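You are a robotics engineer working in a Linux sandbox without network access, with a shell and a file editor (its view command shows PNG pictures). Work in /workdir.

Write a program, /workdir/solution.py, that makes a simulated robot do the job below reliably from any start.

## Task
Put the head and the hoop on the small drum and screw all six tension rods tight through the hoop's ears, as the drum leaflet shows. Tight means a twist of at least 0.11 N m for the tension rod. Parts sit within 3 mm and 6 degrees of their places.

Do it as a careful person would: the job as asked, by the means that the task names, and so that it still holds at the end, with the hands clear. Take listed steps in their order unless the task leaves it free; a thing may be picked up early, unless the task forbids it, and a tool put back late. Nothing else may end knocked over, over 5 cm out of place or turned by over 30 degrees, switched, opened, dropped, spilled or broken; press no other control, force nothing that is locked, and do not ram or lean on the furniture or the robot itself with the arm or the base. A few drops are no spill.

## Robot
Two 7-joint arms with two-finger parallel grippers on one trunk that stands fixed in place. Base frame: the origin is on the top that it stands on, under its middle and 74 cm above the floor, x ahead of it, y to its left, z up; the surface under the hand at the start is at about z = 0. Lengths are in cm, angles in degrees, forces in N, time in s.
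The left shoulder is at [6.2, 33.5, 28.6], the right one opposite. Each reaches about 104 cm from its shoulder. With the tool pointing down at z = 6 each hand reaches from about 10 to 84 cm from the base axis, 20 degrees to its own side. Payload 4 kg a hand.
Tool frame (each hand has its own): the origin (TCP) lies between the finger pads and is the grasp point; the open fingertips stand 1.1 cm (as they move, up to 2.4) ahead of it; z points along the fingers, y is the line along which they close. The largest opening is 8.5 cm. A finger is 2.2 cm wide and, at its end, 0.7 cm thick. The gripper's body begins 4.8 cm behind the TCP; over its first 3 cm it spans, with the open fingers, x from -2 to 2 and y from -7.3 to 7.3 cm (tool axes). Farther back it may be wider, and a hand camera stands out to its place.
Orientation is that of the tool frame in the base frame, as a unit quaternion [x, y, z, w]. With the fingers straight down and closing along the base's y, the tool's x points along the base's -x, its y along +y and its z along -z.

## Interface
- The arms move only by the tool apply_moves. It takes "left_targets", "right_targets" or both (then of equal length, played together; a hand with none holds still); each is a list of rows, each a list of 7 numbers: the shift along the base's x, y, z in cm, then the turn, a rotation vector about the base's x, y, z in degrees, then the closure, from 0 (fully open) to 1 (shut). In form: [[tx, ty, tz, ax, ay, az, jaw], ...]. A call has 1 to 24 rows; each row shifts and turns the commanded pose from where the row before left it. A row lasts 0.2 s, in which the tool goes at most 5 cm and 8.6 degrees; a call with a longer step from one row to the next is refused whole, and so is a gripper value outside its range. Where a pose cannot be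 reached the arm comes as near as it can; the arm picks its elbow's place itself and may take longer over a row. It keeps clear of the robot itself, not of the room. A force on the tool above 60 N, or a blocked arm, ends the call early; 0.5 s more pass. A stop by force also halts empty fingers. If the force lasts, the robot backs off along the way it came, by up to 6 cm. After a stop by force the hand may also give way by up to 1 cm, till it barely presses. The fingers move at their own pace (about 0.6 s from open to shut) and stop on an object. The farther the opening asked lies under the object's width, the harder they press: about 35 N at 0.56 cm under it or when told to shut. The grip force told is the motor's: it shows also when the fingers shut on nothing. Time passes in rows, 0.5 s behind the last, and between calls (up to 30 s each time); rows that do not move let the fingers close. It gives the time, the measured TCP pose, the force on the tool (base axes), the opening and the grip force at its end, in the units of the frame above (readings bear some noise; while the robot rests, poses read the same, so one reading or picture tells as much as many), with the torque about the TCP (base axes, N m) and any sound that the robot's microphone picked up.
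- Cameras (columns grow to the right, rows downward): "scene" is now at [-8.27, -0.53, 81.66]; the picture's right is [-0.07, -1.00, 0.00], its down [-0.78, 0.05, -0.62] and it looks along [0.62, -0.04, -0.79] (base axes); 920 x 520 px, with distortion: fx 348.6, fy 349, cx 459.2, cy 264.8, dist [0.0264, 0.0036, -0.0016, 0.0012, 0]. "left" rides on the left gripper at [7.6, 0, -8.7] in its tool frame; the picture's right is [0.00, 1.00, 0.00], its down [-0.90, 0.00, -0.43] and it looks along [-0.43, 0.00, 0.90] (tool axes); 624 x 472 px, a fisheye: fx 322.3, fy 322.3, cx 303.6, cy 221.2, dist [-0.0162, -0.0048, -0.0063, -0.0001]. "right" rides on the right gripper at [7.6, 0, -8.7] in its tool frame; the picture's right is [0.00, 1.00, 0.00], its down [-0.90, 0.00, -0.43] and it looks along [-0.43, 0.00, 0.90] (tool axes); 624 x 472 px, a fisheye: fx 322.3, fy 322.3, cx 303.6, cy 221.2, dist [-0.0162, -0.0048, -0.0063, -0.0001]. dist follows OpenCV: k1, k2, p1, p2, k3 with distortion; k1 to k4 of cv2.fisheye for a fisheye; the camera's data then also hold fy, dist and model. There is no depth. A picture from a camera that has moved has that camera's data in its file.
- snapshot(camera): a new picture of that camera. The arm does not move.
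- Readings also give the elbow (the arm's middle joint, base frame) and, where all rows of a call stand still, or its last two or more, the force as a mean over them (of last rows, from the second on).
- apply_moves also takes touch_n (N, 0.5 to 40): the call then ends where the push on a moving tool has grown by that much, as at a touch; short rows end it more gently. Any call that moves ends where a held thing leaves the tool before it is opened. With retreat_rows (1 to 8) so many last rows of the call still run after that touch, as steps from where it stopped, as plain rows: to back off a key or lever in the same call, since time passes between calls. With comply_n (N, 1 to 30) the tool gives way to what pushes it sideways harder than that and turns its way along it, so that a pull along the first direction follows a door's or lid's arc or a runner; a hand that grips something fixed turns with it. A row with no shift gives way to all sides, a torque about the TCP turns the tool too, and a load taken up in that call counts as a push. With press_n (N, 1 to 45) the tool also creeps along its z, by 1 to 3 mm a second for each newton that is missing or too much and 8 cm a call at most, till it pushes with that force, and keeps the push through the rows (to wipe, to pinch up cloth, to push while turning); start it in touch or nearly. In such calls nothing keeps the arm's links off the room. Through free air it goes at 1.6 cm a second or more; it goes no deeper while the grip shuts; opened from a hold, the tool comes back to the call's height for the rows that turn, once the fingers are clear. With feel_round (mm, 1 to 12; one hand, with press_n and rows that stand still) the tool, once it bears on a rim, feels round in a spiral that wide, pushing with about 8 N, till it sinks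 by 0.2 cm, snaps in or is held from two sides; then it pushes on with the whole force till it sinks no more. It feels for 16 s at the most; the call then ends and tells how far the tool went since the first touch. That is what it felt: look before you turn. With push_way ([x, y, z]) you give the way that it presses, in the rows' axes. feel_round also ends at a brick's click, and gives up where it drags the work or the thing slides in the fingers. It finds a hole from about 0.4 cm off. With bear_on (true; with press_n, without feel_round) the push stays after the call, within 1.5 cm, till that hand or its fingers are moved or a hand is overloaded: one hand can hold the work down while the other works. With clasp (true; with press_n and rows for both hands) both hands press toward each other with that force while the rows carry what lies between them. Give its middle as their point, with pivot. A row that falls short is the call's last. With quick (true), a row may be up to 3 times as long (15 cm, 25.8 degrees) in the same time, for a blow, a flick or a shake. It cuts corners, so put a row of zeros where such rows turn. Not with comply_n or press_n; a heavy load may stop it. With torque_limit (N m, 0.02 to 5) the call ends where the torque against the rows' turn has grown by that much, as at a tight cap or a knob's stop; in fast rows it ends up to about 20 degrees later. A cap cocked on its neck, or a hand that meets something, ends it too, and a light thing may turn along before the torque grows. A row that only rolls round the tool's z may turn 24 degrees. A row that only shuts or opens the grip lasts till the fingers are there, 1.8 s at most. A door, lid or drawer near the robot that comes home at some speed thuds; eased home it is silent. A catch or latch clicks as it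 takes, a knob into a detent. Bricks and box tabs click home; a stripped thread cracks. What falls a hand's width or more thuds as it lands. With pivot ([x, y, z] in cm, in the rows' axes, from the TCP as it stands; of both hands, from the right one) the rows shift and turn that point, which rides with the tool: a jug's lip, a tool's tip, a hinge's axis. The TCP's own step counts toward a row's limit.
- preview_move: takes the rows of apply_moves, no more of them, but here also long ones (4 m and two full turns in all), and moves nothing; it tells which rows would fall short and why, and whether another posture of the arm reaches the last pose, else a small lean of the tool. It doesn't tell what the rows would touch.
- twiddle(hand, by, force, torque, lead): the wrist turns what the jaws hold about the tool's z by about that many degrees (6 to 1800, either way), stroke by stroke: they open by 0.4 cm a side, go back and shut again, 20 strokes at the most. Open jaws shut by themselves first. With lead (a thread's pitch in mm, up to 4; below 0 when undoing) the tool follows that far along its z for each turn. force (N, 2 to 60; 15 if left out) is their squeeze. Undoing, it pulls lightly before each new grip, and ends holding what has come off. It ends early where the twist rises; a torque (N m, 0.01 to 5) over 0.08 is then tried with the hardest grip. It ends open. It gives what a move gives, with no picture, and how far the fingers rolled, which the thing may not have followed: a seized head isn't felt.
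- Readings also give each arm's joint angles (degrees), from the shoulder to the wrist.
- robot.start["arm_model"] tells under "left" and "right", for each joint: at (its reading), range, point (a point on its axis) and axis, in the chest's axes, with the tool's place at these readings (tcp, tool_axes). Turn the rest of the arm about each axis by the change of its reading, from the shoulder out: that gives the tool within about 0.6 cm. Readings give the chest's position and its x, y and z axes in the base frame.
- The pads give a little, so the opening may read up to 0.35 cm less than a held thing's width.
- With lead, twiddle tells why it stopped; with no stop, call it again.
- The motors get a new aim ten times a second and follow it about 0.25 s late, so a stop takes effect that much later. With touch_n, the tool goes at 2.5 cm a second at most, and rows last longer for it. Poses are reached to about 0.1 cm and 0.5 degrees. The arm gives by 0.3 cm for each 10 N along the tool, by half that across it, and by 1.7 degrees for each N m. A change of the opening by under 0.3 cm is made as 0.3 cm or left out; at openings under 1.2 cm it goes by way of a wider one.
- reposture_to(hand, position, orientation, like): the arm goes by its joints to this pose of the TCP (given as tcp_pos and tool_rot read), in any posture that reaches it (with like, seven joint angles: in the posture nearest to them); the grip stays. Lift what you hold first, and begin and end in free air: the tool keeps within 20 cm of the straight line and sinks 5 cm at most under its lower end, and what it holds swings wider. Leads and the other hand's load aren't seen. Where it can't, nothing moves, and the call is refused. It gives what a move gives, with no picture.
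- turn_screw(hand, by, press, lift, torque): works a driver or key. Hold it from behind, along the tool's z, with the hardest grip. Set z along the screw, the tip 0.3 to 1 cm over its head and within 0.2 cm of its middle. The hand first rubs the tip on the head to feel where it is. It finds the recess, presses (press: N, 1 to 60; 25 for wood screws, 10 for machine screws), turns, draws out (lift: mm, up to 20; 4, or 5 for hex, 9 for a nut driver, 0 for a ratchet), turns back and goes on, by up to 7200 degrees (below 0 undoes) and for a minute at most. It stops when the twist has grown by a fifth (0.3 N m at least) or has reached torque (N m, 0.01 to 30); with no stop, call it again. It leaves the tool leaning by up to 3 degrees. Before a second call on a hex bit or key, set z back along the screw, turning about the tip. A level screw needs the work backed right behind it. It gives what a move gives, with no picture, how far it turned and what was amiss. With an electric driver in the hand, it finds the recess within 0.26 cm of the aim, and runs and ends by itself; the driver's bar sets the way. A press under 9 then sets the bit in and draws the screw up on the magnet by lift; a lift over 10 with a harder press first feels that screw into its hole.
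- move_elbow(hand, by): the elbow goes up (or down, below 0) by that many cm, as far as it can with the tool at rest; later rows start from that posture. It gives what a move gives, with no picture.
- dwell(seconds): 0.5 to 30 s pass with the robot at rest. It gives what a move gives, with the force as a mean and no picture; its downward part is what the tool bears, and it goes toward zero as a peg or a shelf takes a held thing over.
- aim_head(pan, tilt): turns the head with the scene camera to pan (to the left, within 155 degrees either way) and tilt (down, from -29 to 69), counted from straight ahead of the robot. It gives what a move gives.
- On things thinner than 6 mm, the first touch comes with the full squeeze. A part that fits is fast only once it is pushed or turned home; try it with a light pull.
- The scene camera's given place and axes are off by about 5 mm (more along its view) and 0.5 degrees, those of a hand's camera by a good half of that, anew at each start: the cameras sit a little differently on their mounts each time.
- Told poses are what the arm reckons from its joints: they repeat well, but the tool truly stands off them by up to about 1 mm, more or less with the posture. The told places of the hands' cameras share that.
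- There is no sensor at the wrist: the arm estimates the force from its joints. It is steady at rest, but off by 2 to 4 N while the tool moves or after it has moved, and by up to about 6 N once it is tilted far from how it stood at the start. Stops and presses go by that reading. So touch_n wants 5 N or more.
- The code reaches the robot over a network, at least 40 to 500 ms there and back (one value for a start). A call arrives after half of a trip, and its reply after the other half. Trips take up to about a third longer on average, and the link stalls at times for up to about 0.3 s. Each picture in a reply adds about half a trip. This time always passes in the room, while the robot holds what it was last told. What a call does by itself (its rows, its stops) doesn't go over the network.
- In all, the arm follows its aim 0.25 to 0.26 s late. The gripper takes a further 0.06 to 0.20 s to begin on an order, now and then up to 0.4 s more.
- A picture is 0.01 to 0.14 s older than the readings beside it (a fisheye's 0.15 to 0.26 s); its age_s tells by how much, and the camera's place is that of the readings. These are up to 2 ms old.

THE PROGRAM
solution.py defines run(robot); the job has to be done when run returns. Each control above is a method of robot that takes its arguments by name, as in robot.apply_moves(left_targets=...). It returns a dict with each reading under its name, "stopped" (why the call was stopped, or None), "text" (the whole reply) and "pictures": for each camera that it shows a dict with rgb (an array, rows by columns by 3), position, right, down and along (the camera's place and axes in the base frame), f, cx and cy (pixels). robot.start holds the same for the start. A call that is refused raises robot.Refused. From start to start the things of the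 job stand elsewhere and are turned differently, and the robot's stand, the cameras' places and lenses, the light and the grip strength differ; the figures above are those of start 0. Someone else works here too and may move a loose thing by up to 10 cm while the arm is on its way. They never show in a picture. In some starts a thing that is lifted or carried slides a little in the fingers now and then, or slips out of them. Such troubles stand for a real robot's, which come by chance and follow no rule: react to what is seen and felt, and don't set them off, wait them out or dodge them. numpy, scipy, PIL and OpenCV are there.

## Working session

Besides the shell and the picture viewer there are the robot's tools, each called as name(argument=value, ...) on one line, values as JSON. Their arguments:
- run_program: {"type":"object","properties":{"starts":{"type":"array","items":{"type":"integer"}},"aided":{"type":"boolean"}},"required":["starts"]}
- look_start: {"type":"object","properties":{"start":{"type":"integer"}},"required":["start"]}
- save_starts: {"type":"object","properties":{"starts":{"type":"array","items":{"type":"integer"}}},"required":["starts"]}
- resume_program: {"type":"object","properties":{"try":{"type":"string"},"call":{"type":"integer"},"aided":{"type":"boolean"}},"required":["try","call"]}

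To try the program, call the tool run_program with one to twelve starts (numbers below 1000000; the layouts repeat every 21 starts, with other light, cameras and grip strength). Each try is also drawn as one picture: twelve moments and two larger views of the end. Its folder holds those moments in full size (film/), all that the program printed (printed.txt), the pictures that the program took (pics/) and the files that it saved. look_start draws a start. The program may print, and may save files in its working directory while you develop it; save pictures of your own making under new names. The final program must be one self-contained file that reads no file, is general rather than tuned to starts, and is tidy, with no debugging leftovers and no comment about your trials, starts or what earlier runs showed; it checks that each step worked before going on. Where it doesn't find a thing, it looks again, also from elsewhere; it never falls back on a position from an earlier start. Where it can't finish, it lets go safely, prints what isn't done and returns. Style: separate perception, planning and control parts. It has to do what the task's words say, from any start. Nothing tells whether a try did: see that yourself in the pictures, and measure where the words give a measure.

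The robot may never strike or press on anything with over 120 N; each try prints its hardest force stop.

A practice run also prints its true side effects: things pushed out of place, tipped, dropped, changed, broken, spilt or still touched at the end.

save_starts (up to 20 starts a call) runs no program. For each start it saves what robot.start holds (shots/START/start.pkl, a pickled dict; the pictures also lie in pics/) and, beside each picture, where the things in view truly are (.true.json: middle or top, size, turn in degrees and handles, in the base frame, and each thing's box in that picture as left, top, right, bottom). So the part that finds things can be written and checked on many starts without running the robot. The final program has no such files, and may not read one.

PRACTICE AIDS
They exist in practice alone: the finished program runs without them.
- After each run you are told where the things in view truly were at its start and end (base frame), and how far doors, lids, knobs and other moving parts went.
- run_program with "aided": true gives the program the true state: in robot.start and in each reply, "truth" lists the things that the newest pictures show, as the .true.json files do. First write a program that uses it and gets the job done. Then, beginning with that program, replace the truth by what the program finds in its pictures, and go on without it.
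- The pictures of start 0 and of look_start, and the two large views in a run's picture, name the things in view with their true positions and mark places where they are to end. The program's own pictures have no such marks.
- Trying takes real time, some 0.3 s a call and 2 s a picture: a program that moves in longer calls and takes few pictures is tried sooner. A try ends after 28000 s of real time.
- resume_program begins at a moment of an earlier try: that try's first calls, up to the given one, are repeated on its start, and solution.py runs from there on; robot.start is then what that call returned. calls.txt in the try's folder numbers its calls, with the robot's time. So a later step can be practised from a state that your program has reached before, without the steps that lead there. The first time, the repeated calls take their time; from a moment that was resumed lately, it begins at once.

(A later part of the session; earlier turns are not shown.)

```bash
cd /workdir; ls; ls dev src; wc -l src/*; cat dev/build.sh; ls runs | tail -30
```

```text
dev
pics
runs
shots
solution.py
src
start0
dev:
aided1.py
base.py
build.sh
cam.py
crop.py
ctl.py
ed.py
elbow.py
lab.py
leaf.png
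mock.py
mont.py
mounts.pkl
old
sc0.png
sc1.png
sc2.png
sc3.png
t1.py
t2.py
t3.py
t4.py
tw.py
tw2.py
tw3.py
v.png
v1.png
v2.png
wrap.py
x_1.py
x_key.py
x_room.py

src:
old
p0_head.py
p1_see.py
p2_find.py
p3_plan.py
p4_control.py
      0 src/old
     74 src/p0_head.py
    332 src/p1_see.py
    180 src/p2_find.py
    155 src/p3_plan.py
    707 src/p4_control.py
   1448 total
#!/bin/sh
# usage: build.sh [extra files]   (none: the final file)
cd /workdir && cat src/p0_head.py src/p1_see.py src/p2_find.py src/p3_plan.py src/p4_control.py "$@" > solution.py && python3 -c "import ast;ast.parse(open('solution.py').read())" && wc -l solution.py
015_start9
016_start0
016_start11
016_start4
016_start9
017_start11
017_start22
017_start23
017_start24
017_start26
017_start28
017_start4
017_start9
018_start23
019_start23
019_start26
019_start29
019_start31
019_start33
019_start34
019_start35
019_start36
019_start38
019_start4
020_start0
020_start1
020_start2
020_start3
020_start5
020_start7wc: src/old: Is a directory
```

```bash
cd /workdir; cat src/p0_head.py src/p1_see.py
```

```text
"""Assembles a small drum: head, hoop and six tension rods screwed tight.

Lengths are in cm and angles in degrees, in the robot's base frame. The file has
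three parts: perception (edge models of the parts, fitted to the pictures of the
hand cameras), planning (where the hands go) and control (the moves and the job).
"""
import copy
from dataclasses import dataclass, replace
from functools import partial

import cv2
import numpy as np
from scipy.optimize import least_squares
from scipy.spatial.transform import Rotation

SIDES = ("left", "right")
SIGN = {"left": 1.0, "right": -1.0}
OTHER = {"left": "right", "right": "left"}
UP = np.array([0.0, 0.0, 1.0])
OPEN = 8.5

# A hand's camera in its tool frame: the place, and the picture's right, down and along.
CAMERA_PLACE = np.array([7.6, 0.0, -8.7])
CAMERA_AXES = np.array([[0.0, 1.0, 0.0], [-0.9026, 0.0, -0.4305], [-0.4305, 0.0, 0.9026]])
MOUNT_SCATTER = np.array([0.25, 0.25, 0.4, 0.4, 0.4, 0.4])

# Sizes of the parts and the heights at which they rest.
FELT_Z = 1.0
RIM_Z = 9.5                 # top of the shell
LUG_RADIUS = 9.3            # circle of the lugs and of the hoop's ears
LUG_TOP_Z = 7.2
LUG_MOUTH_Z = 6.9           # where a rod's tip meets the thread
HEAD_RADIUS = 8.26
HEAD_HEIGHT = 1.4
HEAD_STAND_Z = 5.2          # top of the head on its stand
HEAD_SEATED_Z = 9.7
HOOP_WALL_RADIUS = 8.0
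HOOP_HEIGHT = 2.1
HOOP_SEATED_Z = 11.1
EAR_Z = 9.3                 # top of an ear of the seated hoop
ROD_LENGTH = 6.5
RACK_TOP_Z = 4.4
ROD_RACKED_Z = 1.4          # tip of a rod that stands in its rack
ROD_SEATED_Z = 6.3
THREAD_TURN = 6 * 360.0     # from the lug's mouth to the seat
TIGHT_TWIST = 0.11          # N m
TWIST_WANDER = 0.2          # by so much the wrist's reading of a twist may be off


def unit(angle):
    """The level unit vector at this angle from the x axis."""
    return np.array([np.cos(np.radians(angle)), np.sin(np.radians(angle)), 0.0])


def bearing(vector):
    return float(np.degrees(np.arctan2(vector[1], vector[0])))


def wrap(angle, period=360.0):
    return (angle + period / 2) % period - period / 2


def at_height(point, z):
    return np.array([point[0], point[1], z], float)


def gap(a, b):
    """The level distance between two points."""
    return float(np.hypot(a[0] - b[0], a[1] - b[1]))


def fingertip(opening):
    """How far the fingertips stand ahead of the TCP at this opening."""
    return 2.4 - 0.018 * opening ** 2


# ---------------------------------------------------------------- perception: pictures

def grain_of(rgb, clear):
    """Edge direction at each pixel as a doubled-angle vector, of length near 1 at clear edges."""
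    tone = np.sqrt(rgb + 12.0)
    gx = cv2.Sobel(tone, cv2.CV_32F, 1, 0, scale=0.125)
    gy = cv2.Sobel(tone, cv2.CV_32F, 0, 1, scale=0.125)
    xx, yy, xy = (gx * gx).sum(-1), (gy * gy).sum(-1), (gx * gy).sum(-1)
    scale = (xx + yy + 0.35 ** 2) ** -0.85 * clear
    return np.dstack([(xx - yy) * scale, 2 * xy * scale])


def sample(image, pixels):
    flat = np.asarray(pixels, np.float32).reshape(-1, pixels.shape[-2], 2)
    return cv2.remap(image, flat, None, cv2.INTER_LINEAR).reshape(pixels.shape[:-1] + image.shape[2:])


class View:
    """A picture of a hand's fisheye camera, with the pose of that hand.

    mount is the camera's mounting error (shift and turn in its own axes); calibration
    sets it in place. The fingers, at this opening, are masked out.
    """

    def __init__(self, picture, side, tcp, mount, opening):
        self.side, self.tcp, self.mount = side, np.array(tcp, float), mount
        self.rgb = cv2.GaussianBlur(np.asarray(picture["rgb"], np.float32), (0, 0), 0.6)
        self.told_axes = np.array([picture["right"], picture["down"], picture["along"]], float)
        self.tool = Rotation.from_matrix(self.told_axes.T @ CAMERA_AXES)
        self.told_place = self.tcp + self.tool.apply(CAMERA_PLACE)
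        self.focal = np.array([picture["f"], picture.get("fy", picture["f"])], float)
        self.middle = np.array([picture["cx"], picture["cy"]], float)
        self.bend = [*np.array(picture["dist"], float)[3::-1], 1.0]
        self.clear = self._clear_pixels(opening)
        self.grain = grain_of(self.rgb, self.clear)

    @property
    def place(self):
        return self.told_place + self.mount[:3] @ self.told_axes

    def with_fingers(self):
        twin = copy.copy(self)
        twin.clear = self._clear_pixels(None)
        twin.grain = grain_of(self.rgb, twin.clear)
        return twin

    def _axes(self, mount):
        return Rotation.from_rotvec(mount[3:], degrees=True).as_matrix() @ self.told_axes

    def project(self, points, mount=None):
        mount = self.mount if mount is None else mount
        local = (points - self.told_place - mount[:3] @ self.told_axes) @ self._axes(mount).T
        radius = np.hypot(local[..., 0], local[..., 1]) + 1e-9
        theta = np.minimum(np.arctan2(radius, local[..., 2]), 1.4)
        bent = theta * np.polyval(self.bend, theta * theta)
        return self.middle + self.focal * local[..., :2] * (bent / radius)[..., None]

    def on_level(self, pixel, z):
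        """Where the ray through this pixel meets the level z."""
        flat = (np.asarray(pixel, float) - self.middle) / self.focal
        theta = bent = np.linalg.norm(flat) + 1e-9
        for _ in range(6):
            theta = bent / np.polyval(self.bend, min(theta, 1.4) ** 2)
        ray = np.append(np.sin(theta) * flat / bent, np.cos(theta)) @ self._axes(self.mount)
        return self.place + ray * (z - self.place[2]) / min(ray[2], -0.05)

    def _clear_pixels(self, opening):
        """1 where neither the gripper nor the edge of the lens is in the way."""
        clear = np.zeros(self.rgb.shape[:2], np.float32)
        cv2.circle(clear, tuple(int(c) for c in self.middle), int(self.focal[0]), 1.0, -1)
        clear[:3] = clear[-3:] = clear[:, :3] = clear[:, -3:] = 0
        if opening is not None:
            half, tip = opening / 2, fingertip(opening) + 0.05
            finger = np.array([[0.95, half - 0.05, tip], [0.95, half + 0.95, tip], [1.3, half + 1.6, tip - 1.2],
                               [1.6, half + 2.4, tip - 4.2], [2.1, 7.6, -4.0], [2.1, 7.6, -8.0], [2.1, 0, -8.0],
                               [2.1, 0, -4.0], [-1.1, half - 0.15, tip - 3.7], [-1.1, half - 0.05, tip]])
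            for mirror in (1, -1):
                outline = self.project(self.tcp + self.tool.apply(finger * [1, mirror, 1]))
                cv2.fillPoly(clear, [np.round(outline).astype(np.int32)], 0.0)
        return clear

    def trace(self, points, tangents):
        """Pixels of edge points given in the base frame, and the edges' normals in the picture."""
        pixels = self.project(points)
        along = self.project(points + 0.02 * tangents) - pixels
        along /= np.linalg.norm(along, axis=-1, keepdims=True) + 1e-12
        return pixels, along[..., ::-1] * [1, -1]

    def agreement(self, points, tangents):
        """For each edge point, how well the picture shows an edge of the right direction there."""
        pixels, normals = self.trace(points, tangents)
        grain, nx, ny = sample(self.grain, pixels), normals[..., 0], normals[..., 1]
        return grain[..., 0] * (nx * nx - ny * ny) + grain[..., 1] * 2 * nx * ny

    def edge_offsets(self, pixels, normals, reach):
        """Distance along each normal to the likeliest edge in the picture, and that edge's contrast."""
        steps = np.arange(-reach * 2.5 - 1, reach * 2.5 + 1.01, 0.5)
        line = pixels[:, None] + steps[None, :, None] * normals[:, None]
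        along = normals[:, None, ::-1] * [1, -1]
        profile = sum(sample(self.rgb, line + k * along) for k in (-0.8, 0, 0.8)) / 3
        slope = np.linalg.norm(profile[:, 2:] - profile[:, :-2], axis=-1)
        before, here, after = slope[:, :-2], slope[:, 1:-1], slope[:, 2:]
        places = steps[2:-2]
        merit = np.sqrt(here) * np.exp(-0.5 * (places / reach) ** 2) * (here >= before) * (here >= after)
        best = (np.arange(len(pixels)), merit.argmax(1))
        bend = np.minimum(before[best] + after[best] - 2 * here[best], -1e-6)
        offsets = places[best[1]] + 0.25 * np.clip((before[best] - after[best]) / bend, -1, 1)
        return offsets, here[best] * (merit[best] > 0)


# ---------------------------------------------------------------- perception: models of the parts

class Shape:
    """A part's edges in its own frame, and the upright tubes with which it hides other edges."""

    def __init__(self, radius=0.0, proof=()):
        self.radius = radius    # of the circle at the part's top
        self.proof = proof      # groups of edges, each of which must be found where it is in view
        self.points, self.tangents, self.tags = np.zeros((0, 3)), np.zeros((0, 3)), np.zeros(0, object)
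        self.tubes, self.lumps = [], []

    def _add(self, tag, points, tangents):
        self.points = np.vstack([self.points, points])
        self.tangents = np.vstack([self.tangents, tangents])
        self.tags = np.append(self.tags, [tag] * len(points))

    def circle(self, tag, radius, z, centre=(0, 0, 0), arc=(0, 360)):
        angles = np.arange(*arc, min(20.0, 22.5 / radius))
        spokes = np.array([unit(angle) for angle in angles])
        self._add(tag, centre + radius * spokes + z * UP, np.cross(UP, spokes))

    def line(self, tag, start, end):
        span = np.subtract(end, start)
        shares = np.linspace(0.1, 0.9, int(max(8, 6 * np.linalg.norm(span))))
        self._add(tag, start + shares[:, None] * span, [span] * len(shares))

    def tube(self, inner, outer, bottom, top, centre=(0, 0, 0)):
        self.tubes.append((centre[0], centre[1], inner, outer, bottom, top))

    def lump(self, tag, corners):
        """A convex piece whose outline is an edge; it hides the lumps that are added after it."""
        self.lumps.append((tag, np.array(corners, float)))

    def hides(self, points, eye):
        hidden = np.zeros(len(points), bool)
        ray = eye - points
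        rise = np.where(np.abs(ray[:, 2]) < 1e-6, 1e-6, ray[:, 2])
        for x, y, inner, outer, bottom, top in self.tubes:
            ends = np.clip((np.array([[bottom + 0.02], [top - 0.02]]) - points[:, 2]) / rise, 0, 1)
            a, b = points[:, :2] - (x, y) + ends[..., None] * ray[:, :2]
            span = b - a
            share = np.clip(-(a * span).sum(1) / ((span * span).sum(1) + 1e-9), 0, 1)
            nearest = np.linalg.norm(a + share[:, None] * span, axis=1)
            farthest = np.maximum(np.linalg.norm(a, axis=1), np.linalg.norm(b, axis=1))
            hidden |= (ends[0] != ends[1]) & (nearest < outer - 0.005) & (farthest > inner + 0.005)
        return hidden


def cylinder(radius, bottom, top, centre=(0, 0, 0)):
    return [centre + radius * unit(angle) + z * UP for angle in range(0, 360, 15) for z in (bottom, top)]


def finger_shape():
    """The pads of the fully open fingers, in the tool frame."""
    shape = Shape(proof=[("pad",)])
    corners = np.array([[0.855, 5.10, 1.08], [0.855, 4.58, 1.08], [0.835, 4.27, 1.08], [-1.035, 4.26, 1.08],
                        [1.115, 4.895, -2.62], [1.115, 4.385, -2.62], [-0.985, 4.2, -1.52]])
    for mirror in (1, -1):
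        for start, end in ((0, 1), (2, 3), (0, 4), (1, 5), (3, 6)):
            shape.line("pad", corners[start] * [1, mirror, 1], corners[end] * [1, mirror, 1])
    return shape


def shell_shape():
    """Origin at the middle of the rim; lugs at 0, 60, ... degrees."""
    shape, lug_top = Shape(7.25, [("rim",), ("lug", "bore")]), LUG_TOP_Z - RIM_Z
    shape.circle("rim", 7.53, 0)
    shape.circle("rim", 6.98, -0.4)
    shape.tube(6.98, 7.53, FELT_Z - RIM_Z, -0.4)
    for angle in range(0, 360, 60):
        centre = LUG_RADIUS * unit(angle)
        shape.circle("lug", 0.6, lug_top, centre)
        shape.circle("bore", 0.23, lug_top, centre)
        shape.lump("tube", cylinder(0.6, lug_top - 3.2, lug_top, centre))
    return shape


def head_shape():
    """Origin at the middle of the spot."""
    shape = Shape(2.38, [("spot",), ("ring",)])
    shape.circle("spot", 2.38, 0)
    shape.circle("ring", HEAD_RADIUS, -0.7)
    shape.tube(0, 7.7, -0.7, 0)
    shape.tube(0, HEAD_RADIUS, -HEAD_HEIGHT, -0.7)
    return shape


def hoop_shape():
    """Origin at the middle of the top; ears at 0, 60, ... degrees."""
    shape, ear_top = Shape(8.05, [("top", "flange"), ("ear", "eye")]), EAR_Z - HOOP_SEATED_Z
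    shape.circle("top", 8.34, -0.05)
    shape.circle("top", 7.81, 0)
    shape.tube(7.81, 8.34, -0.25, -0.05)
    shape.tube(7.81, 8.1, ear_top, -0.25)
    shape.tube(7.81, 8.72, -HOOP_HEIGHT, ear_top - 0.05)
    for angle in range(0, 360, 60):
        centre = LUG_RADIUS * unit(angle)
        shape.circle("ear", 0.92, ear_top, centre, (angle - 100, angle + 101))
        shape.circle("eye", 0.33, ear_top, centre)
        shape.tube(0.33, 0.92, -HOOP_HEIGHT, ear_top, centre)
        shape.circle("flange", 8.72, ear_top - 0.05, arc=(angle + 8, angle + 53))
    return shape


def rod_shape():
    """Origin at the tip; the wing lies along x."""
    shape = Shape(proof=[("wing", "facet", "end", "collar", "shank")])
    for sign in (1, -1):
        shape.line("facet", (-1.155, sign * 0.175, ROD_LENGTH), (1.155, sign * 0.175, ROD_LENGTH))
        for x, z in ((1.155, ROD_LENGTH), (1.27, ROD_LENGTH - 0.05)):
            shape.line("end", (sign * x, -0.2, z), (sign * x, 0.2, z))
    ball = [0.3 * (np.cos(np.radians(rise)) * unit(angle) + np.sin(np.radians(rise)) * UP)
            for angle in range(0, 360, 45) for rise in (-90, -45, 0, 45, 90)]
    core = [(x, y, z) for x in (-1.07, 1.07) for y in (-0.08, 0.08) for z in (5.4, 6.2)]
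    shape.lump("wing", [np.add(corner, spoke) for corner in core for spoke in ball])
    shape.lump("collar", cylinder(0.6, 3.0, 3.2))
    shape.lump("shank", cylinder(0.25, 0.0, 3.0))
    return shape


def slab_shape():
    """A wide block that hides whatever is below its origin."""
    shape = Shape()
    shape.tube(0, 500, -20, 0)
    return shape


FINGERS, SHELL, HEAD, HOOP, ROD, SLAB = (
    finger_shape(), shell_shape(), head_shape(), hoop_shape(), rod_shape(), slab_shape())


class Part:
    """A shape at a pose: x, y, z, then a turn about z and leans about x and y, after its rest attitude."""

    def __init__(self, shape, place, yaw=0.0, rest=np.eye(3)):
        self.shape, self.rest = shape, rest
        self.pose = np.array([*place, yaw, 0.0, 0.0], float)
        self.match = {}         # tag: (edge points in view, edge points found) in the last fit

    @property
    def place(self):
        return self.pose[:3].copy()

    @property
    def yaw(self):
        return float(self.pose[3])

    @property
    def lean(self):
        return float(np.degrees(np.arccos(np.clip(self.axes()[2, 2], -1, 1))))

    def at(self, z):
        """The part lying level at this height."""
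        return Part(self.shape, at_height(self.place, z), self.yaw, self.rest)

    def carried(self, pivot, turn, goal):
        """The part after it has been turned about a point, and that point has been taken to the goal."""
        yaw, *leans = (turn * Rotation.from_euler("zxy", self.pose[3:], degrees=True)).as_euler("zxy", degrees=True)
        moved = Part(self.shape, goal + turn.apply(self.place - pivot), self.yaw + wrap(yaw - self.yaw), self.rest)
        moved.pose[4:] = leans
        return moved

    def axes(self, pose=None):
        pose = self.pose if pose is None else pose
        return Rotation.from_euler("zxy", pose[..., 3:], degrees=True).as_matrix() @ self.rest

    def to_base(self, points, pose=None):
        pose = self.pose if pose is None else pose
        return points @ self.axes(pose).T + pose[:3]

    def to_own(self, points):
        return (points - self.pose[:3]) @ self.axes()

    def in_view(self, *tags):
        return sum(self.match.get(tag, (0, 0))[0] for tag in tags or self.match)

    def found(self, *tags):
        """The share of the edge points in view, of these tags or of all, that the last fit found."""
        return sum(self.match.get(tag, (0, 0))[1] for tag in tags or self.match) / max(self.in_view(*tags), 1)

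    def is_seen(self, share=0.45):
        groups = [tags for tags in self.shape.proof if self.in_view(*tags) >= 15]
        return bool(groups) and all(self.found(*tags) >= share for tags in groups)

    def outlines(self, view):
        """Each lump's outline as a ring of its corners, in the part's frame and in the picture."""
        for tag, corners in self.shape.lumps:
            pixels = view.project(self.to_base(corners)).astype(np.float32)
            ring = cv2.convexHull(pixels, returnPoints=False)[:, 0]
            yield tag, corners[ring], pixels[ring]

    def edges(self, view, scene=()):
        """The edge points that this view shows, in the part's frame, with their tangents and tags."""
        points, tangents, tags = [self.shape.points], [self.shape.tangents], [self.shape.tags]
        rods = np.zeros(view.clear.shape, np.float32)
        for other in scene:
            for _, _, pixels in other.outlines(view) if other.shape is ROD else ():
                cv2.fillConvexPoly(rods, np.round(pixels).astype(np.int32), 1.0)
        rods = cv2.dilate(rods, np.ones((3, 3)))
        cover = rods.copy()
        for tag, corners, pixels in self.outlines(view):
            closed = np.vstack([corners, corners[:1]])
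            walk = np.append(0, np.cumsum(np.linalg.norm(np.roll(pixels, -1, 0) - pixels, axis=1) + 1e-3))
            marks = np.arange(0, walk[-1], 2.0 if self.shape is ROD else 3.0)
            here, there = (np.stack([np.interp((marks + d) % walk[-1], walk, c) for c in closed.T], 1) for d in (0, 0.7))
            free = sample(cover, view.project(self.to_base(here))) < 0.01
            points.append(here[free])
            tangents.append((there - here)[free])
            tags.append(np.full(free.sum(), tag, object))
            cv2.fillConvexPoly(cover, np.round(pixels).astype(np.int32), 1.0)
        points, tangents, tags = np.vstack(points), np.vstack(tangents), np.concatenate(tags)
        in_base = self.to_base(points)
        shown = sample(view.clear - rods, view.project(in_base)) > 0.99
        for other in (self, *scene):
            shown &= ~other.shape.hides(other.to_own(in_base), other.to_own(view.place))
        tangents = tangents / (np.linalg.norm(tangents, axis=1, keepdims=True) + 1e-9)
        return points[shown], tangents[shown], tags[shown]


RACK_TOP = Part(SLAB, (RACK_TOP_Z - 0.1) * UP)
```

```bash
cd /workdir; cat src/p2_find.py src/p3_plan.py
```

```text
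# ---------------------------------------------------------------- perception: fitting and finding

def grid(half_widths, steps):
    """Pose changes on a grid."""
    lines = [np.arange(-round(half / step), round(half / step) + 1) * step for half, step in zip(half_widths, steps)]
    return np.stack([m.ravel() for m in np.meshgrid(*lines)], 1)


def search(view, part, changes, scene):
    """Moves the part by the one of these pose changes that suits the picture best."""
    points, tangents, _ = part.edges(view, scene)
    if len(points):
        chosen, scores = slice(None, None, 1 + len(points) // 160), []
        for poses in np.array_split(part.pose + changes, 1 + len(changes) // 2000):
            turned = part.axes(poses).transpose(0, 2, 1)
            scores += [view.agreement(points[chosen] @ turned + poses[:, None, :3], tangents[chosen] @ turned).sum(1)]
        part.pose = part.pose + changes[np.concatenate(scores).argmax()]


def refine(view, part, first, spread, scene):
    """Draws the part's edges onto the picture's, while the spread ties its pose to the first guess."""
    nudges = np.diag([0.01, 0.01, 0.01, 0.05, 0.05, 0.05])
    part.match = {}
    for reaches in ((2.5, 2.0, 1.5), (1.2, 1.0, 1.0)):
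        points, tangents, tags = part.edges(view, scene)
        if not len(points):
            return
        for reach in reaches:
            pixels, normals = view.trace(part.to_base(points), tangents @ part.axes().T)
            offsets, contrast = view.edge_offsets(pixels, normals, reach)
            slopes = np.zeros((len(points), 6))
            for k in np.flatnonzero(spread):
                moved = view.project(part.to_base(points, part.pose + nudges[k]))
                slopes[:, k] = ((moved - pixels) * normals).sum(1) / nudges[k, k] * spread[k]
            weights = np.clip(contrast / 25, 0, 1) / (1 + (offsets / (0.6 * reach)) ** 2) ** 2
            drift = (part.pose - first) / np.maximum(spread, 1e-9)
            normal = np.eye(6) + slopes.T @ (slopes * weights[:, None])
            part.pose = part.pose + np.linalg.solve(normal, slopes.T @ (offsets * weights) - drift) * spread
    hit = (np.abs(offsets) < 0.9) & (contrast > 8)
    part.match = {tag: (int((tags == tag).sum()), int(hit[tags == tag].sum())) for tag in set(tags)}


def follow(view, guess, shift, rise=0.0, turn=0.0, lean=0.0, scene=()):
    """The part as this view shows it, within about so much of the guess."""
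    part, spread = copy.copy(guess), np.array([shift, shift, rise, turn, lean, lean], float)
    sight = part.place - view.place
    pitch = 1.5 * np.linalg.norm(sight) / view.focal[0]
    steps = np.array([pitch, pitch, 0.25 if shift > rise / 4 else pitch, 5.0 if part.shape is ROD else 0.8, 1.5, 1.5])
    close = np.minimum(spread, steps) * [1, 1, 1, 0, 0, 0]
    for chosen in ([1, 1, 1, rise == 0, 0, 0], [0, 0, 0, 1, 0, 0], [0, 0, 0, 0, 1, 1]):
        if (spread * chosen).any():
            changes = grid(np.where(chosen, spread, close), steps)
            if shift > rise / 4:
                changes[:, :2] += changes[:, 2:3] * sight[:2] / sight[2]
            search(view, part, changes, scene)
    refine(view, part, guess.pose, spread, scene)
    return part


def ring_places(view, radius, z, count=4):
    """The likeliest middles of a circle of this radius on the level z."""
    ticks = np.linspace(-48, 48, 481)
    points = np.dstack([*np.meshgrid(ticks, ticks), np.zeros((481, 481))]) + at_height(view.place, z)
    pixels = view.project(points)
    grain = grain_of(sample(view.rgb, pixels), cv2.erode(sample(view.clear, pixels), np.ones((3, 3))))
    x, y = np.meshgrid(*[ticks[np.abs(ticks) < radius + 1]] * 2)
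    band, angle = np.exp(-0.5 * ((np.hypot(x, y) - radius) / 0.25) ** 2), 2 * np.arctan2(y, x)
    votes = sum(cv2.filter2D(grain[..., k], -1, band * wave(angle)) for k, wave in enumerate((np.cos, np.sin)))
    peaks = np.nonzero(votes == cv2.dilate(votes, np.ones((15, 15))))
    return points[peaks][np.argsort(-votes[peaks])[:count]]


def find_ring(view, shape, heights):
    """Looks all over the picture for a shell, head or hoop whose top is near one of these heights."""
    for lean in (0.0, 9.0):
        for z in heights:
            for place in ring_places(view, shape.radius, z):
                part = follow(view, Part(shape, place), 0.6, 1.2, 30 * (shape is not HEAD), lean)
                part = follow(view, part, 0.3, 0.5, 2 * (shape is not HEAD), lean)
                whole = len(shape.points) * (0.6 if shape is HEAD else 0.4)
                if part.is_seen(0.62) and part.in_view() > whole and all(part.in_view(*t) >= 15 for t in shape.proof):
                    return part
    return None


def find_drum(view):
    """Looks all over the picture for the head's spot with the seated hoop around it; rods may hide the eyes."""
    for place in ring_places(view, HEAD.radius, HEAD_SEATED_Z):
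        hoop = follow(view, Part(HOOP, at_height(place, HOOP_SEATED_Z)), 0.4, turn=30)
        if hoop.found("top", "flange") > 0.6 and hoop.found("ear") > 0.45 and hoop.in_view() > 0.4 * len(HOOP.points):
            return hoop
    return None


def brass_spots(view):
    """The pixel at the middle of each small patch of brass."""
    red, green, blue = view.rgb.transpose(2, 0, 1)
    brass = np.clip((green - blue) / (red + 30), 0, None)
    brass = cv2.morphologyEx(brass, cv2.MORPH_TOPHAT, np.ones((25, 25))) * view.clear
    patches = cv2.morphologyEx((brass > 0.17).astype(np.uint8), cv2.MORPH_CLOSE, np.ones((3, 3)))
    _, _, sizes, middles = cv2.connectedComponentsWithStats(patches)
    return [middle for middle, size in zip(middles[1:], sizes[1:]) if size[4] >= 25 and max(size[2:4]) < 90]


def upright_rod(view, place, shift, scene=()):
    """The upright rod near this place of its tip, however its wing is turned."""
    return max((follow(view, Part(ROD, place, yaw), shift, turn=22, scene=scene) for yaw in (-45, 0, 45, 90)),
               key=Part.found)


def find_racked_rods(view, drum):
    rods = []
    for spot in brass_spots(view):
        place = at_height(view.on_level(spot, ROD_RACKED_Z + 5.4), ROD_RACKED_Z)
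        if gap(place, view.place) < 20 and gap(place, drum.place) > 16:
            rod = upright_rod(view, place, 0.6, [RACK_TOP])
            if rod.is_seen(0.55) and all(gap(rod.place, other.place) > 2 for other in rods):
                rods.append(rod)
    return rods


def held_rod(view, grip):
    """A rod that hangs straight in the fingers, with its tip at this point of the tool frame."""
    return Part(ROD, view.tcp + view.tool.apply(grip), rest=view.tool.as_matrix() @ np.diag([-1, 1, -1]))


def find_held_rod(view, grip):
    """The rod in the fingers. It may have slid along them, or even have shifted and swung."""
    straight = follow(view, held_rod(view, grip), 0.05, 0.9)
    if straight.is_seen(0.55):
        return straight
    askew = max((follow(view, held_rod(view, grip + slide * UP), 0.6, 0.7, lean=8) for slide in (-0.4, 0.6, 1.5)),
                key=Part.found)
    return askew if askew.found() > straight.found() + 0.12 else straight


def find_held_hoop(view, guess):
    """The hoop in the fingers. It may have slid along them and drooped about the point of the pinch."""
    pinch = view.tcp + view.tool.apply([0, 0, 1.3])
    hinge = unit(bearing(guess.place - pinch) + 90)
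    poses = [guess.carried(pinch, Rotation.from_rotvec(droop * hinge, degrees=True), pinch - slide * UP).pose
             for droop in np.arange(-6, 26.1, 0.75) for slide in np.arange(-0.3, 1.3, 0.1)]
    drooped = copy.copy(guess)
    search(view, drooped, np.array(poses) - guess.pose, ())
    return max((follow(view, start, 0.4, 0.4, 2.5, 3.0) for start in (guess, drooped)), key=Part.found)


def find_fingers(view):
    return follow(view.with_fingers(), Part(FINGERS, view.tcp, rest=view.tool.as_matrix()), 0.8, 1.25, 1.0, 0.5)


def calibrate(shells, fingers):
    """Finds the cameras' mounting errors. Gives the shell's true pose and the worst misfit in pixels.

    Both arguments list pairs of a view and the thing as it was fitted in that view alone.
    """
    mounts = {view.side: view.mount for view, _ in shells}
    marks, pads = SHELL.points[np.isin(SHELL.tags, ("rim", "bore"))][::9], FINGERS.points[::3]
    far = [(view, view.project(fit.to_base(marks))) for view, fit in shells]
    near = [(view, view.tcp + view.tool.apply(pads), view.project(fit.to_base(pads))) for view, fit in fingers]

    def shell_of(numbers):
        return Part(SHELL, at_height(numbers, RIM_Z), numbers[2])

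    def misfits(numbers):
        trial = dict(zip(mounts, numbers[3:].reshape(-1, 6)))
        in_base = shell_of(numbers).to_base(marks)
        return ([view.project(in_base, trial[view.side]) - seen for view, seen in far]
                + [view.project(points, trial[view.side]) - seen for view, points, seen in near])

    def cost(numbers):
        return np.append(np.vstack(misfits(numbers)) / 2.5, numbers[3:].reshape(-1, 6) / MOUNT_SCATTER)

    numbers = least_squares(cost, [*shells[0][1].pose[[0, 1, 3]], *np.zeros(6 * len(mounts))]).x
    worst = max(np.linalg.norm(errors, axis=1).mean() for errors in misfits(numbers))
    for mount, found in zip(mounts.values(), numbers[3:].reshape(-1, 6)):
        mount[:] = found
    return shell_of(numbers), worst


# ---------------------------------------------------------------- planning

DOWN = Rotation.from_quat([0, 1, 0, 0])
SHOULDER = (6.2, 33.5)
CLEAR_Z = 21.6              # a hand at this height carries a rod over all that is on the tray
ROD_OPENING = 3.8
ROD_GRIP = 7.1              # from the TCP down to the tip of a held rod
HOOP_GRIP = 1.65            # from the hoop's top down to the fingertips
STROKE_END = {"left": 70.0, "right": -290.0}


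@dataclass(frozen=True)
class Pose:
    """An aim for a hand. With no lean or roll the fingers point down; the camera is at yaw + 180.

    The yaw is not wrapped: it stays within 0 to 290 for the left wrist and -290 to 0 for the right.
    """
    place: np.ndarray
    yaw: float
    lean: float = 0.0
    roll: float = 0.0
    opening: float = OPEN

    @property
    def angles(self):
        return np.array([self.yaw, self.lean, self.roll])

    @property
    def attitude(self):
        return Rotation.from_euler("ZYX", self.angles, degrees=True) * DOWN

    def at(self, z):
        return replace(self, place=at_height(self.place, z))

    def shifted(self, shift):
        return replace(self, place=self.place + shift)

    def opened(self, opening):
        return replace(self, opening=opening)

    def moved_to(self, place, attitude):
        yaw, lean, roll = (attitude * DOWN.inv()).as_euler("ZYX", degrees=True)
        return Pose(np.array(place, float), self.yaw + wrap(yaw - self.yaw), lean, roll, self.opening)

    def toward(self, goal, share):
        angles = self.angles + share * (goal.angles - self.angles)
        return Pose(self.place + share * (goal.place - self.place), *angles, goal.opening)


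def path(aims, legs, step, turn):
    """Each hand's poses, row by row. A leg gives the next goal of one hand or of both."""
    poses = {side: [aims[side]] for leg in legs for side in leg}
    for leg in legs:
        ends = {side: (way[-1], leg.get(side, way[-1])) for side, way in poses.items()}
        length = max(max(np.linalg.norm(b.place - a.place) / step, np.linalg.norm(b.angles - a.angles) / turn)
                     for a, b in ends.values())
        count = max(1, int(np.ceil(length - 1e-6)))
        for side, (start, goal) in ends.items():
            poses[side] += [start.toward(goal, k / count) for k in range(1, count + 1)]
    return {side: way[1:] for side, way in poses.items()}


def nearest_on(way, place):
    """The pose on this path that is nearest to a place."""
    poses = [start.toward(end, share) for start, end in zip(way, way[1:]) for share in np.linspace(0, 1, 21)]
    return min(poses, key=lambda pose: np.linalg.norm(pose.place - place))


def over_the_top(aims, goals):
    """Legs that go straight up, across above all that is on the tray, and straight down."""
    up = {side: aims[side].at(CLEAR_Z) for side in goals if aims[side].place[2] < CLEAR_Z - 1.5}
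    across = {side: goal.at(max(goal.place[2], CLEAR_Z)) for side, goal in goals.items()}
    down = {side: goal for side, goal in goals.items() if goal.place[2] < CLEAR_Z}
    return [leg for leg in (up, across, down) if leg]


def posture_for(side, pose):
    """Joint angles of the elbow-up posture in which the wrist has room to turn and takes up all of a lean."""
    azimuth = -SIGN[side] * bearing(pose.place[:2] - [SHOULDER[0], SIGN[side] * SHOULDER[1]])
    return [azimuth, 28.0, 0.0, 78.0, -2 * pose.lean, 75.0, 180.0 - azimuth - SIGN[side] * pose.yaw]


def survey_poses(side):
    """High places from which a hand's camera covers its half of the work top."""
    return [Pose(np.array([x, SIGN[side] * y, 33.0]), SIGN[side] * 180) for x, y in ((52, 20), (58, 34), (45, 16))]


def park_pose(side, drum):
    return Pose(at_height(drum.place, 29.0) + [3, SIGN[side] * 24, 0], SIGN[side] * 180)


def look_pose(target, yaw, height, ahead=11.0, opening=OPEN):
    """The camera stands this high over the target and sees it `ahead` degrees off the vertical."""
    camera = target + height * (UP - unit(yaw) * np.tan(np.radians(ahead)))
    return Pose(camera + CAMERA_PLACE[0] * unit(yaw) + CAMERA_PLACE[2] * UP, yaw, opening=opening)


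def carrying(pose, now, goal):
    """The pose that takes a held part from where it is now to the goal."""
    turn = Rotation.from_matrix(goal.axes() @ now.axes().T)
    return pose.moved_to(goal.place + turn.apply(pose.place - now.place), turn * pose.attitude)


def cross_axis(part):
    """The direction of the lug or ear that lies nearest to the left."""
    return 90.0 + wrap(part.yaw - 90.0, 60.0)


def cradle(top, axis, slack):
    """Both hands, leaning, with the sides of their fingers at the ring of a head that has its top here."""
    opening, poses = 5.0, {}
    reach = np.sqrt(HEAD_RADIUS ** 2 - (opening / 2) ** 2) + slack
    under = float(np.clip(top[2] - HEAD_HEIGHT - FELT_Z - 0.25, -0.25, 1.2))
    for side in SIDES:
        pose = Pose(np.zeros(3), axis - 90 + SIGN[side] * 90, lean=20.0, opening=opening)
        touch = top - HEAD_HEIGHT * UP + SIGN[side] * reach * unit(axis)
        poses[side] = pose.shifted(touch - pose.attitude.apply([1.1, 0, 2.05 - under]))
    return poses


def hoop_pinch(side, hoop, shell):
    """Fingers astride the hoop's wall, midway between two ears, with the camera toward the drum."""
    axis = cross_axis(hoop)
    outward = axis + (90 if hoop.place[0] > shell.place[0] - 5.5 else -90)
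    wall = hoop.to_base(HOOP_WALL_RADIUS * unit(outward - hoop.yaw))
    return Pose(wall + (fingertip(0) - HOOP_GRIP) * UP, axis - 90 + SIGN[side] * 90, opening=3.0)


def rod_pinch(side, rod, opening=3.0):
    """Fingers on the flat faces of an upright rod's wing."""
    return Pose(rod.place + ROD_GRIP * UP, SIGN[side] * 180 + wrap(rod.yaw, 180.0), opening=opening)


def rod_order(shell):
    """The lugs, as angles in the shell's frame, in crossing order; each with the hand on its side."""
    first = cross_axis(shell) - shell.yaw
    return [(SIDES[k % 2], first + turn) for k, turn in enumerate((0, 180, -60, 120, 60, 240))]


def on_lug_circle(part, angle, z):
    return at_height(part.to_base(LUG_RADIUS * unit(angle) - 2.0 * UP), z)


def insertion_yaw(side, shell):
    """The camera is outside of the drum, and the wings will end side by side as in the leaflet."""
    return float(np.clip(cross_axis(shell) - 90 + SIGN[side] * 270, -288, 288))


def lug_look_pose(side, shell, angle):
    """A hand with a rod stands so that its camera sees the lug's mouth beside the ear."""
    yaw = insertion_yaw(side, shell)
    aside = unit(yaw + 90) * (1 if unit(yaw + 90) @ unit(shell.yaw + angle) > -0.3 else -1)
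    return Pose(on_lug_circle(shell, angle, CLEAR_Z) - 4.5 * unit(yaw) + 6 * aside, yaw, opening=0.0)
```

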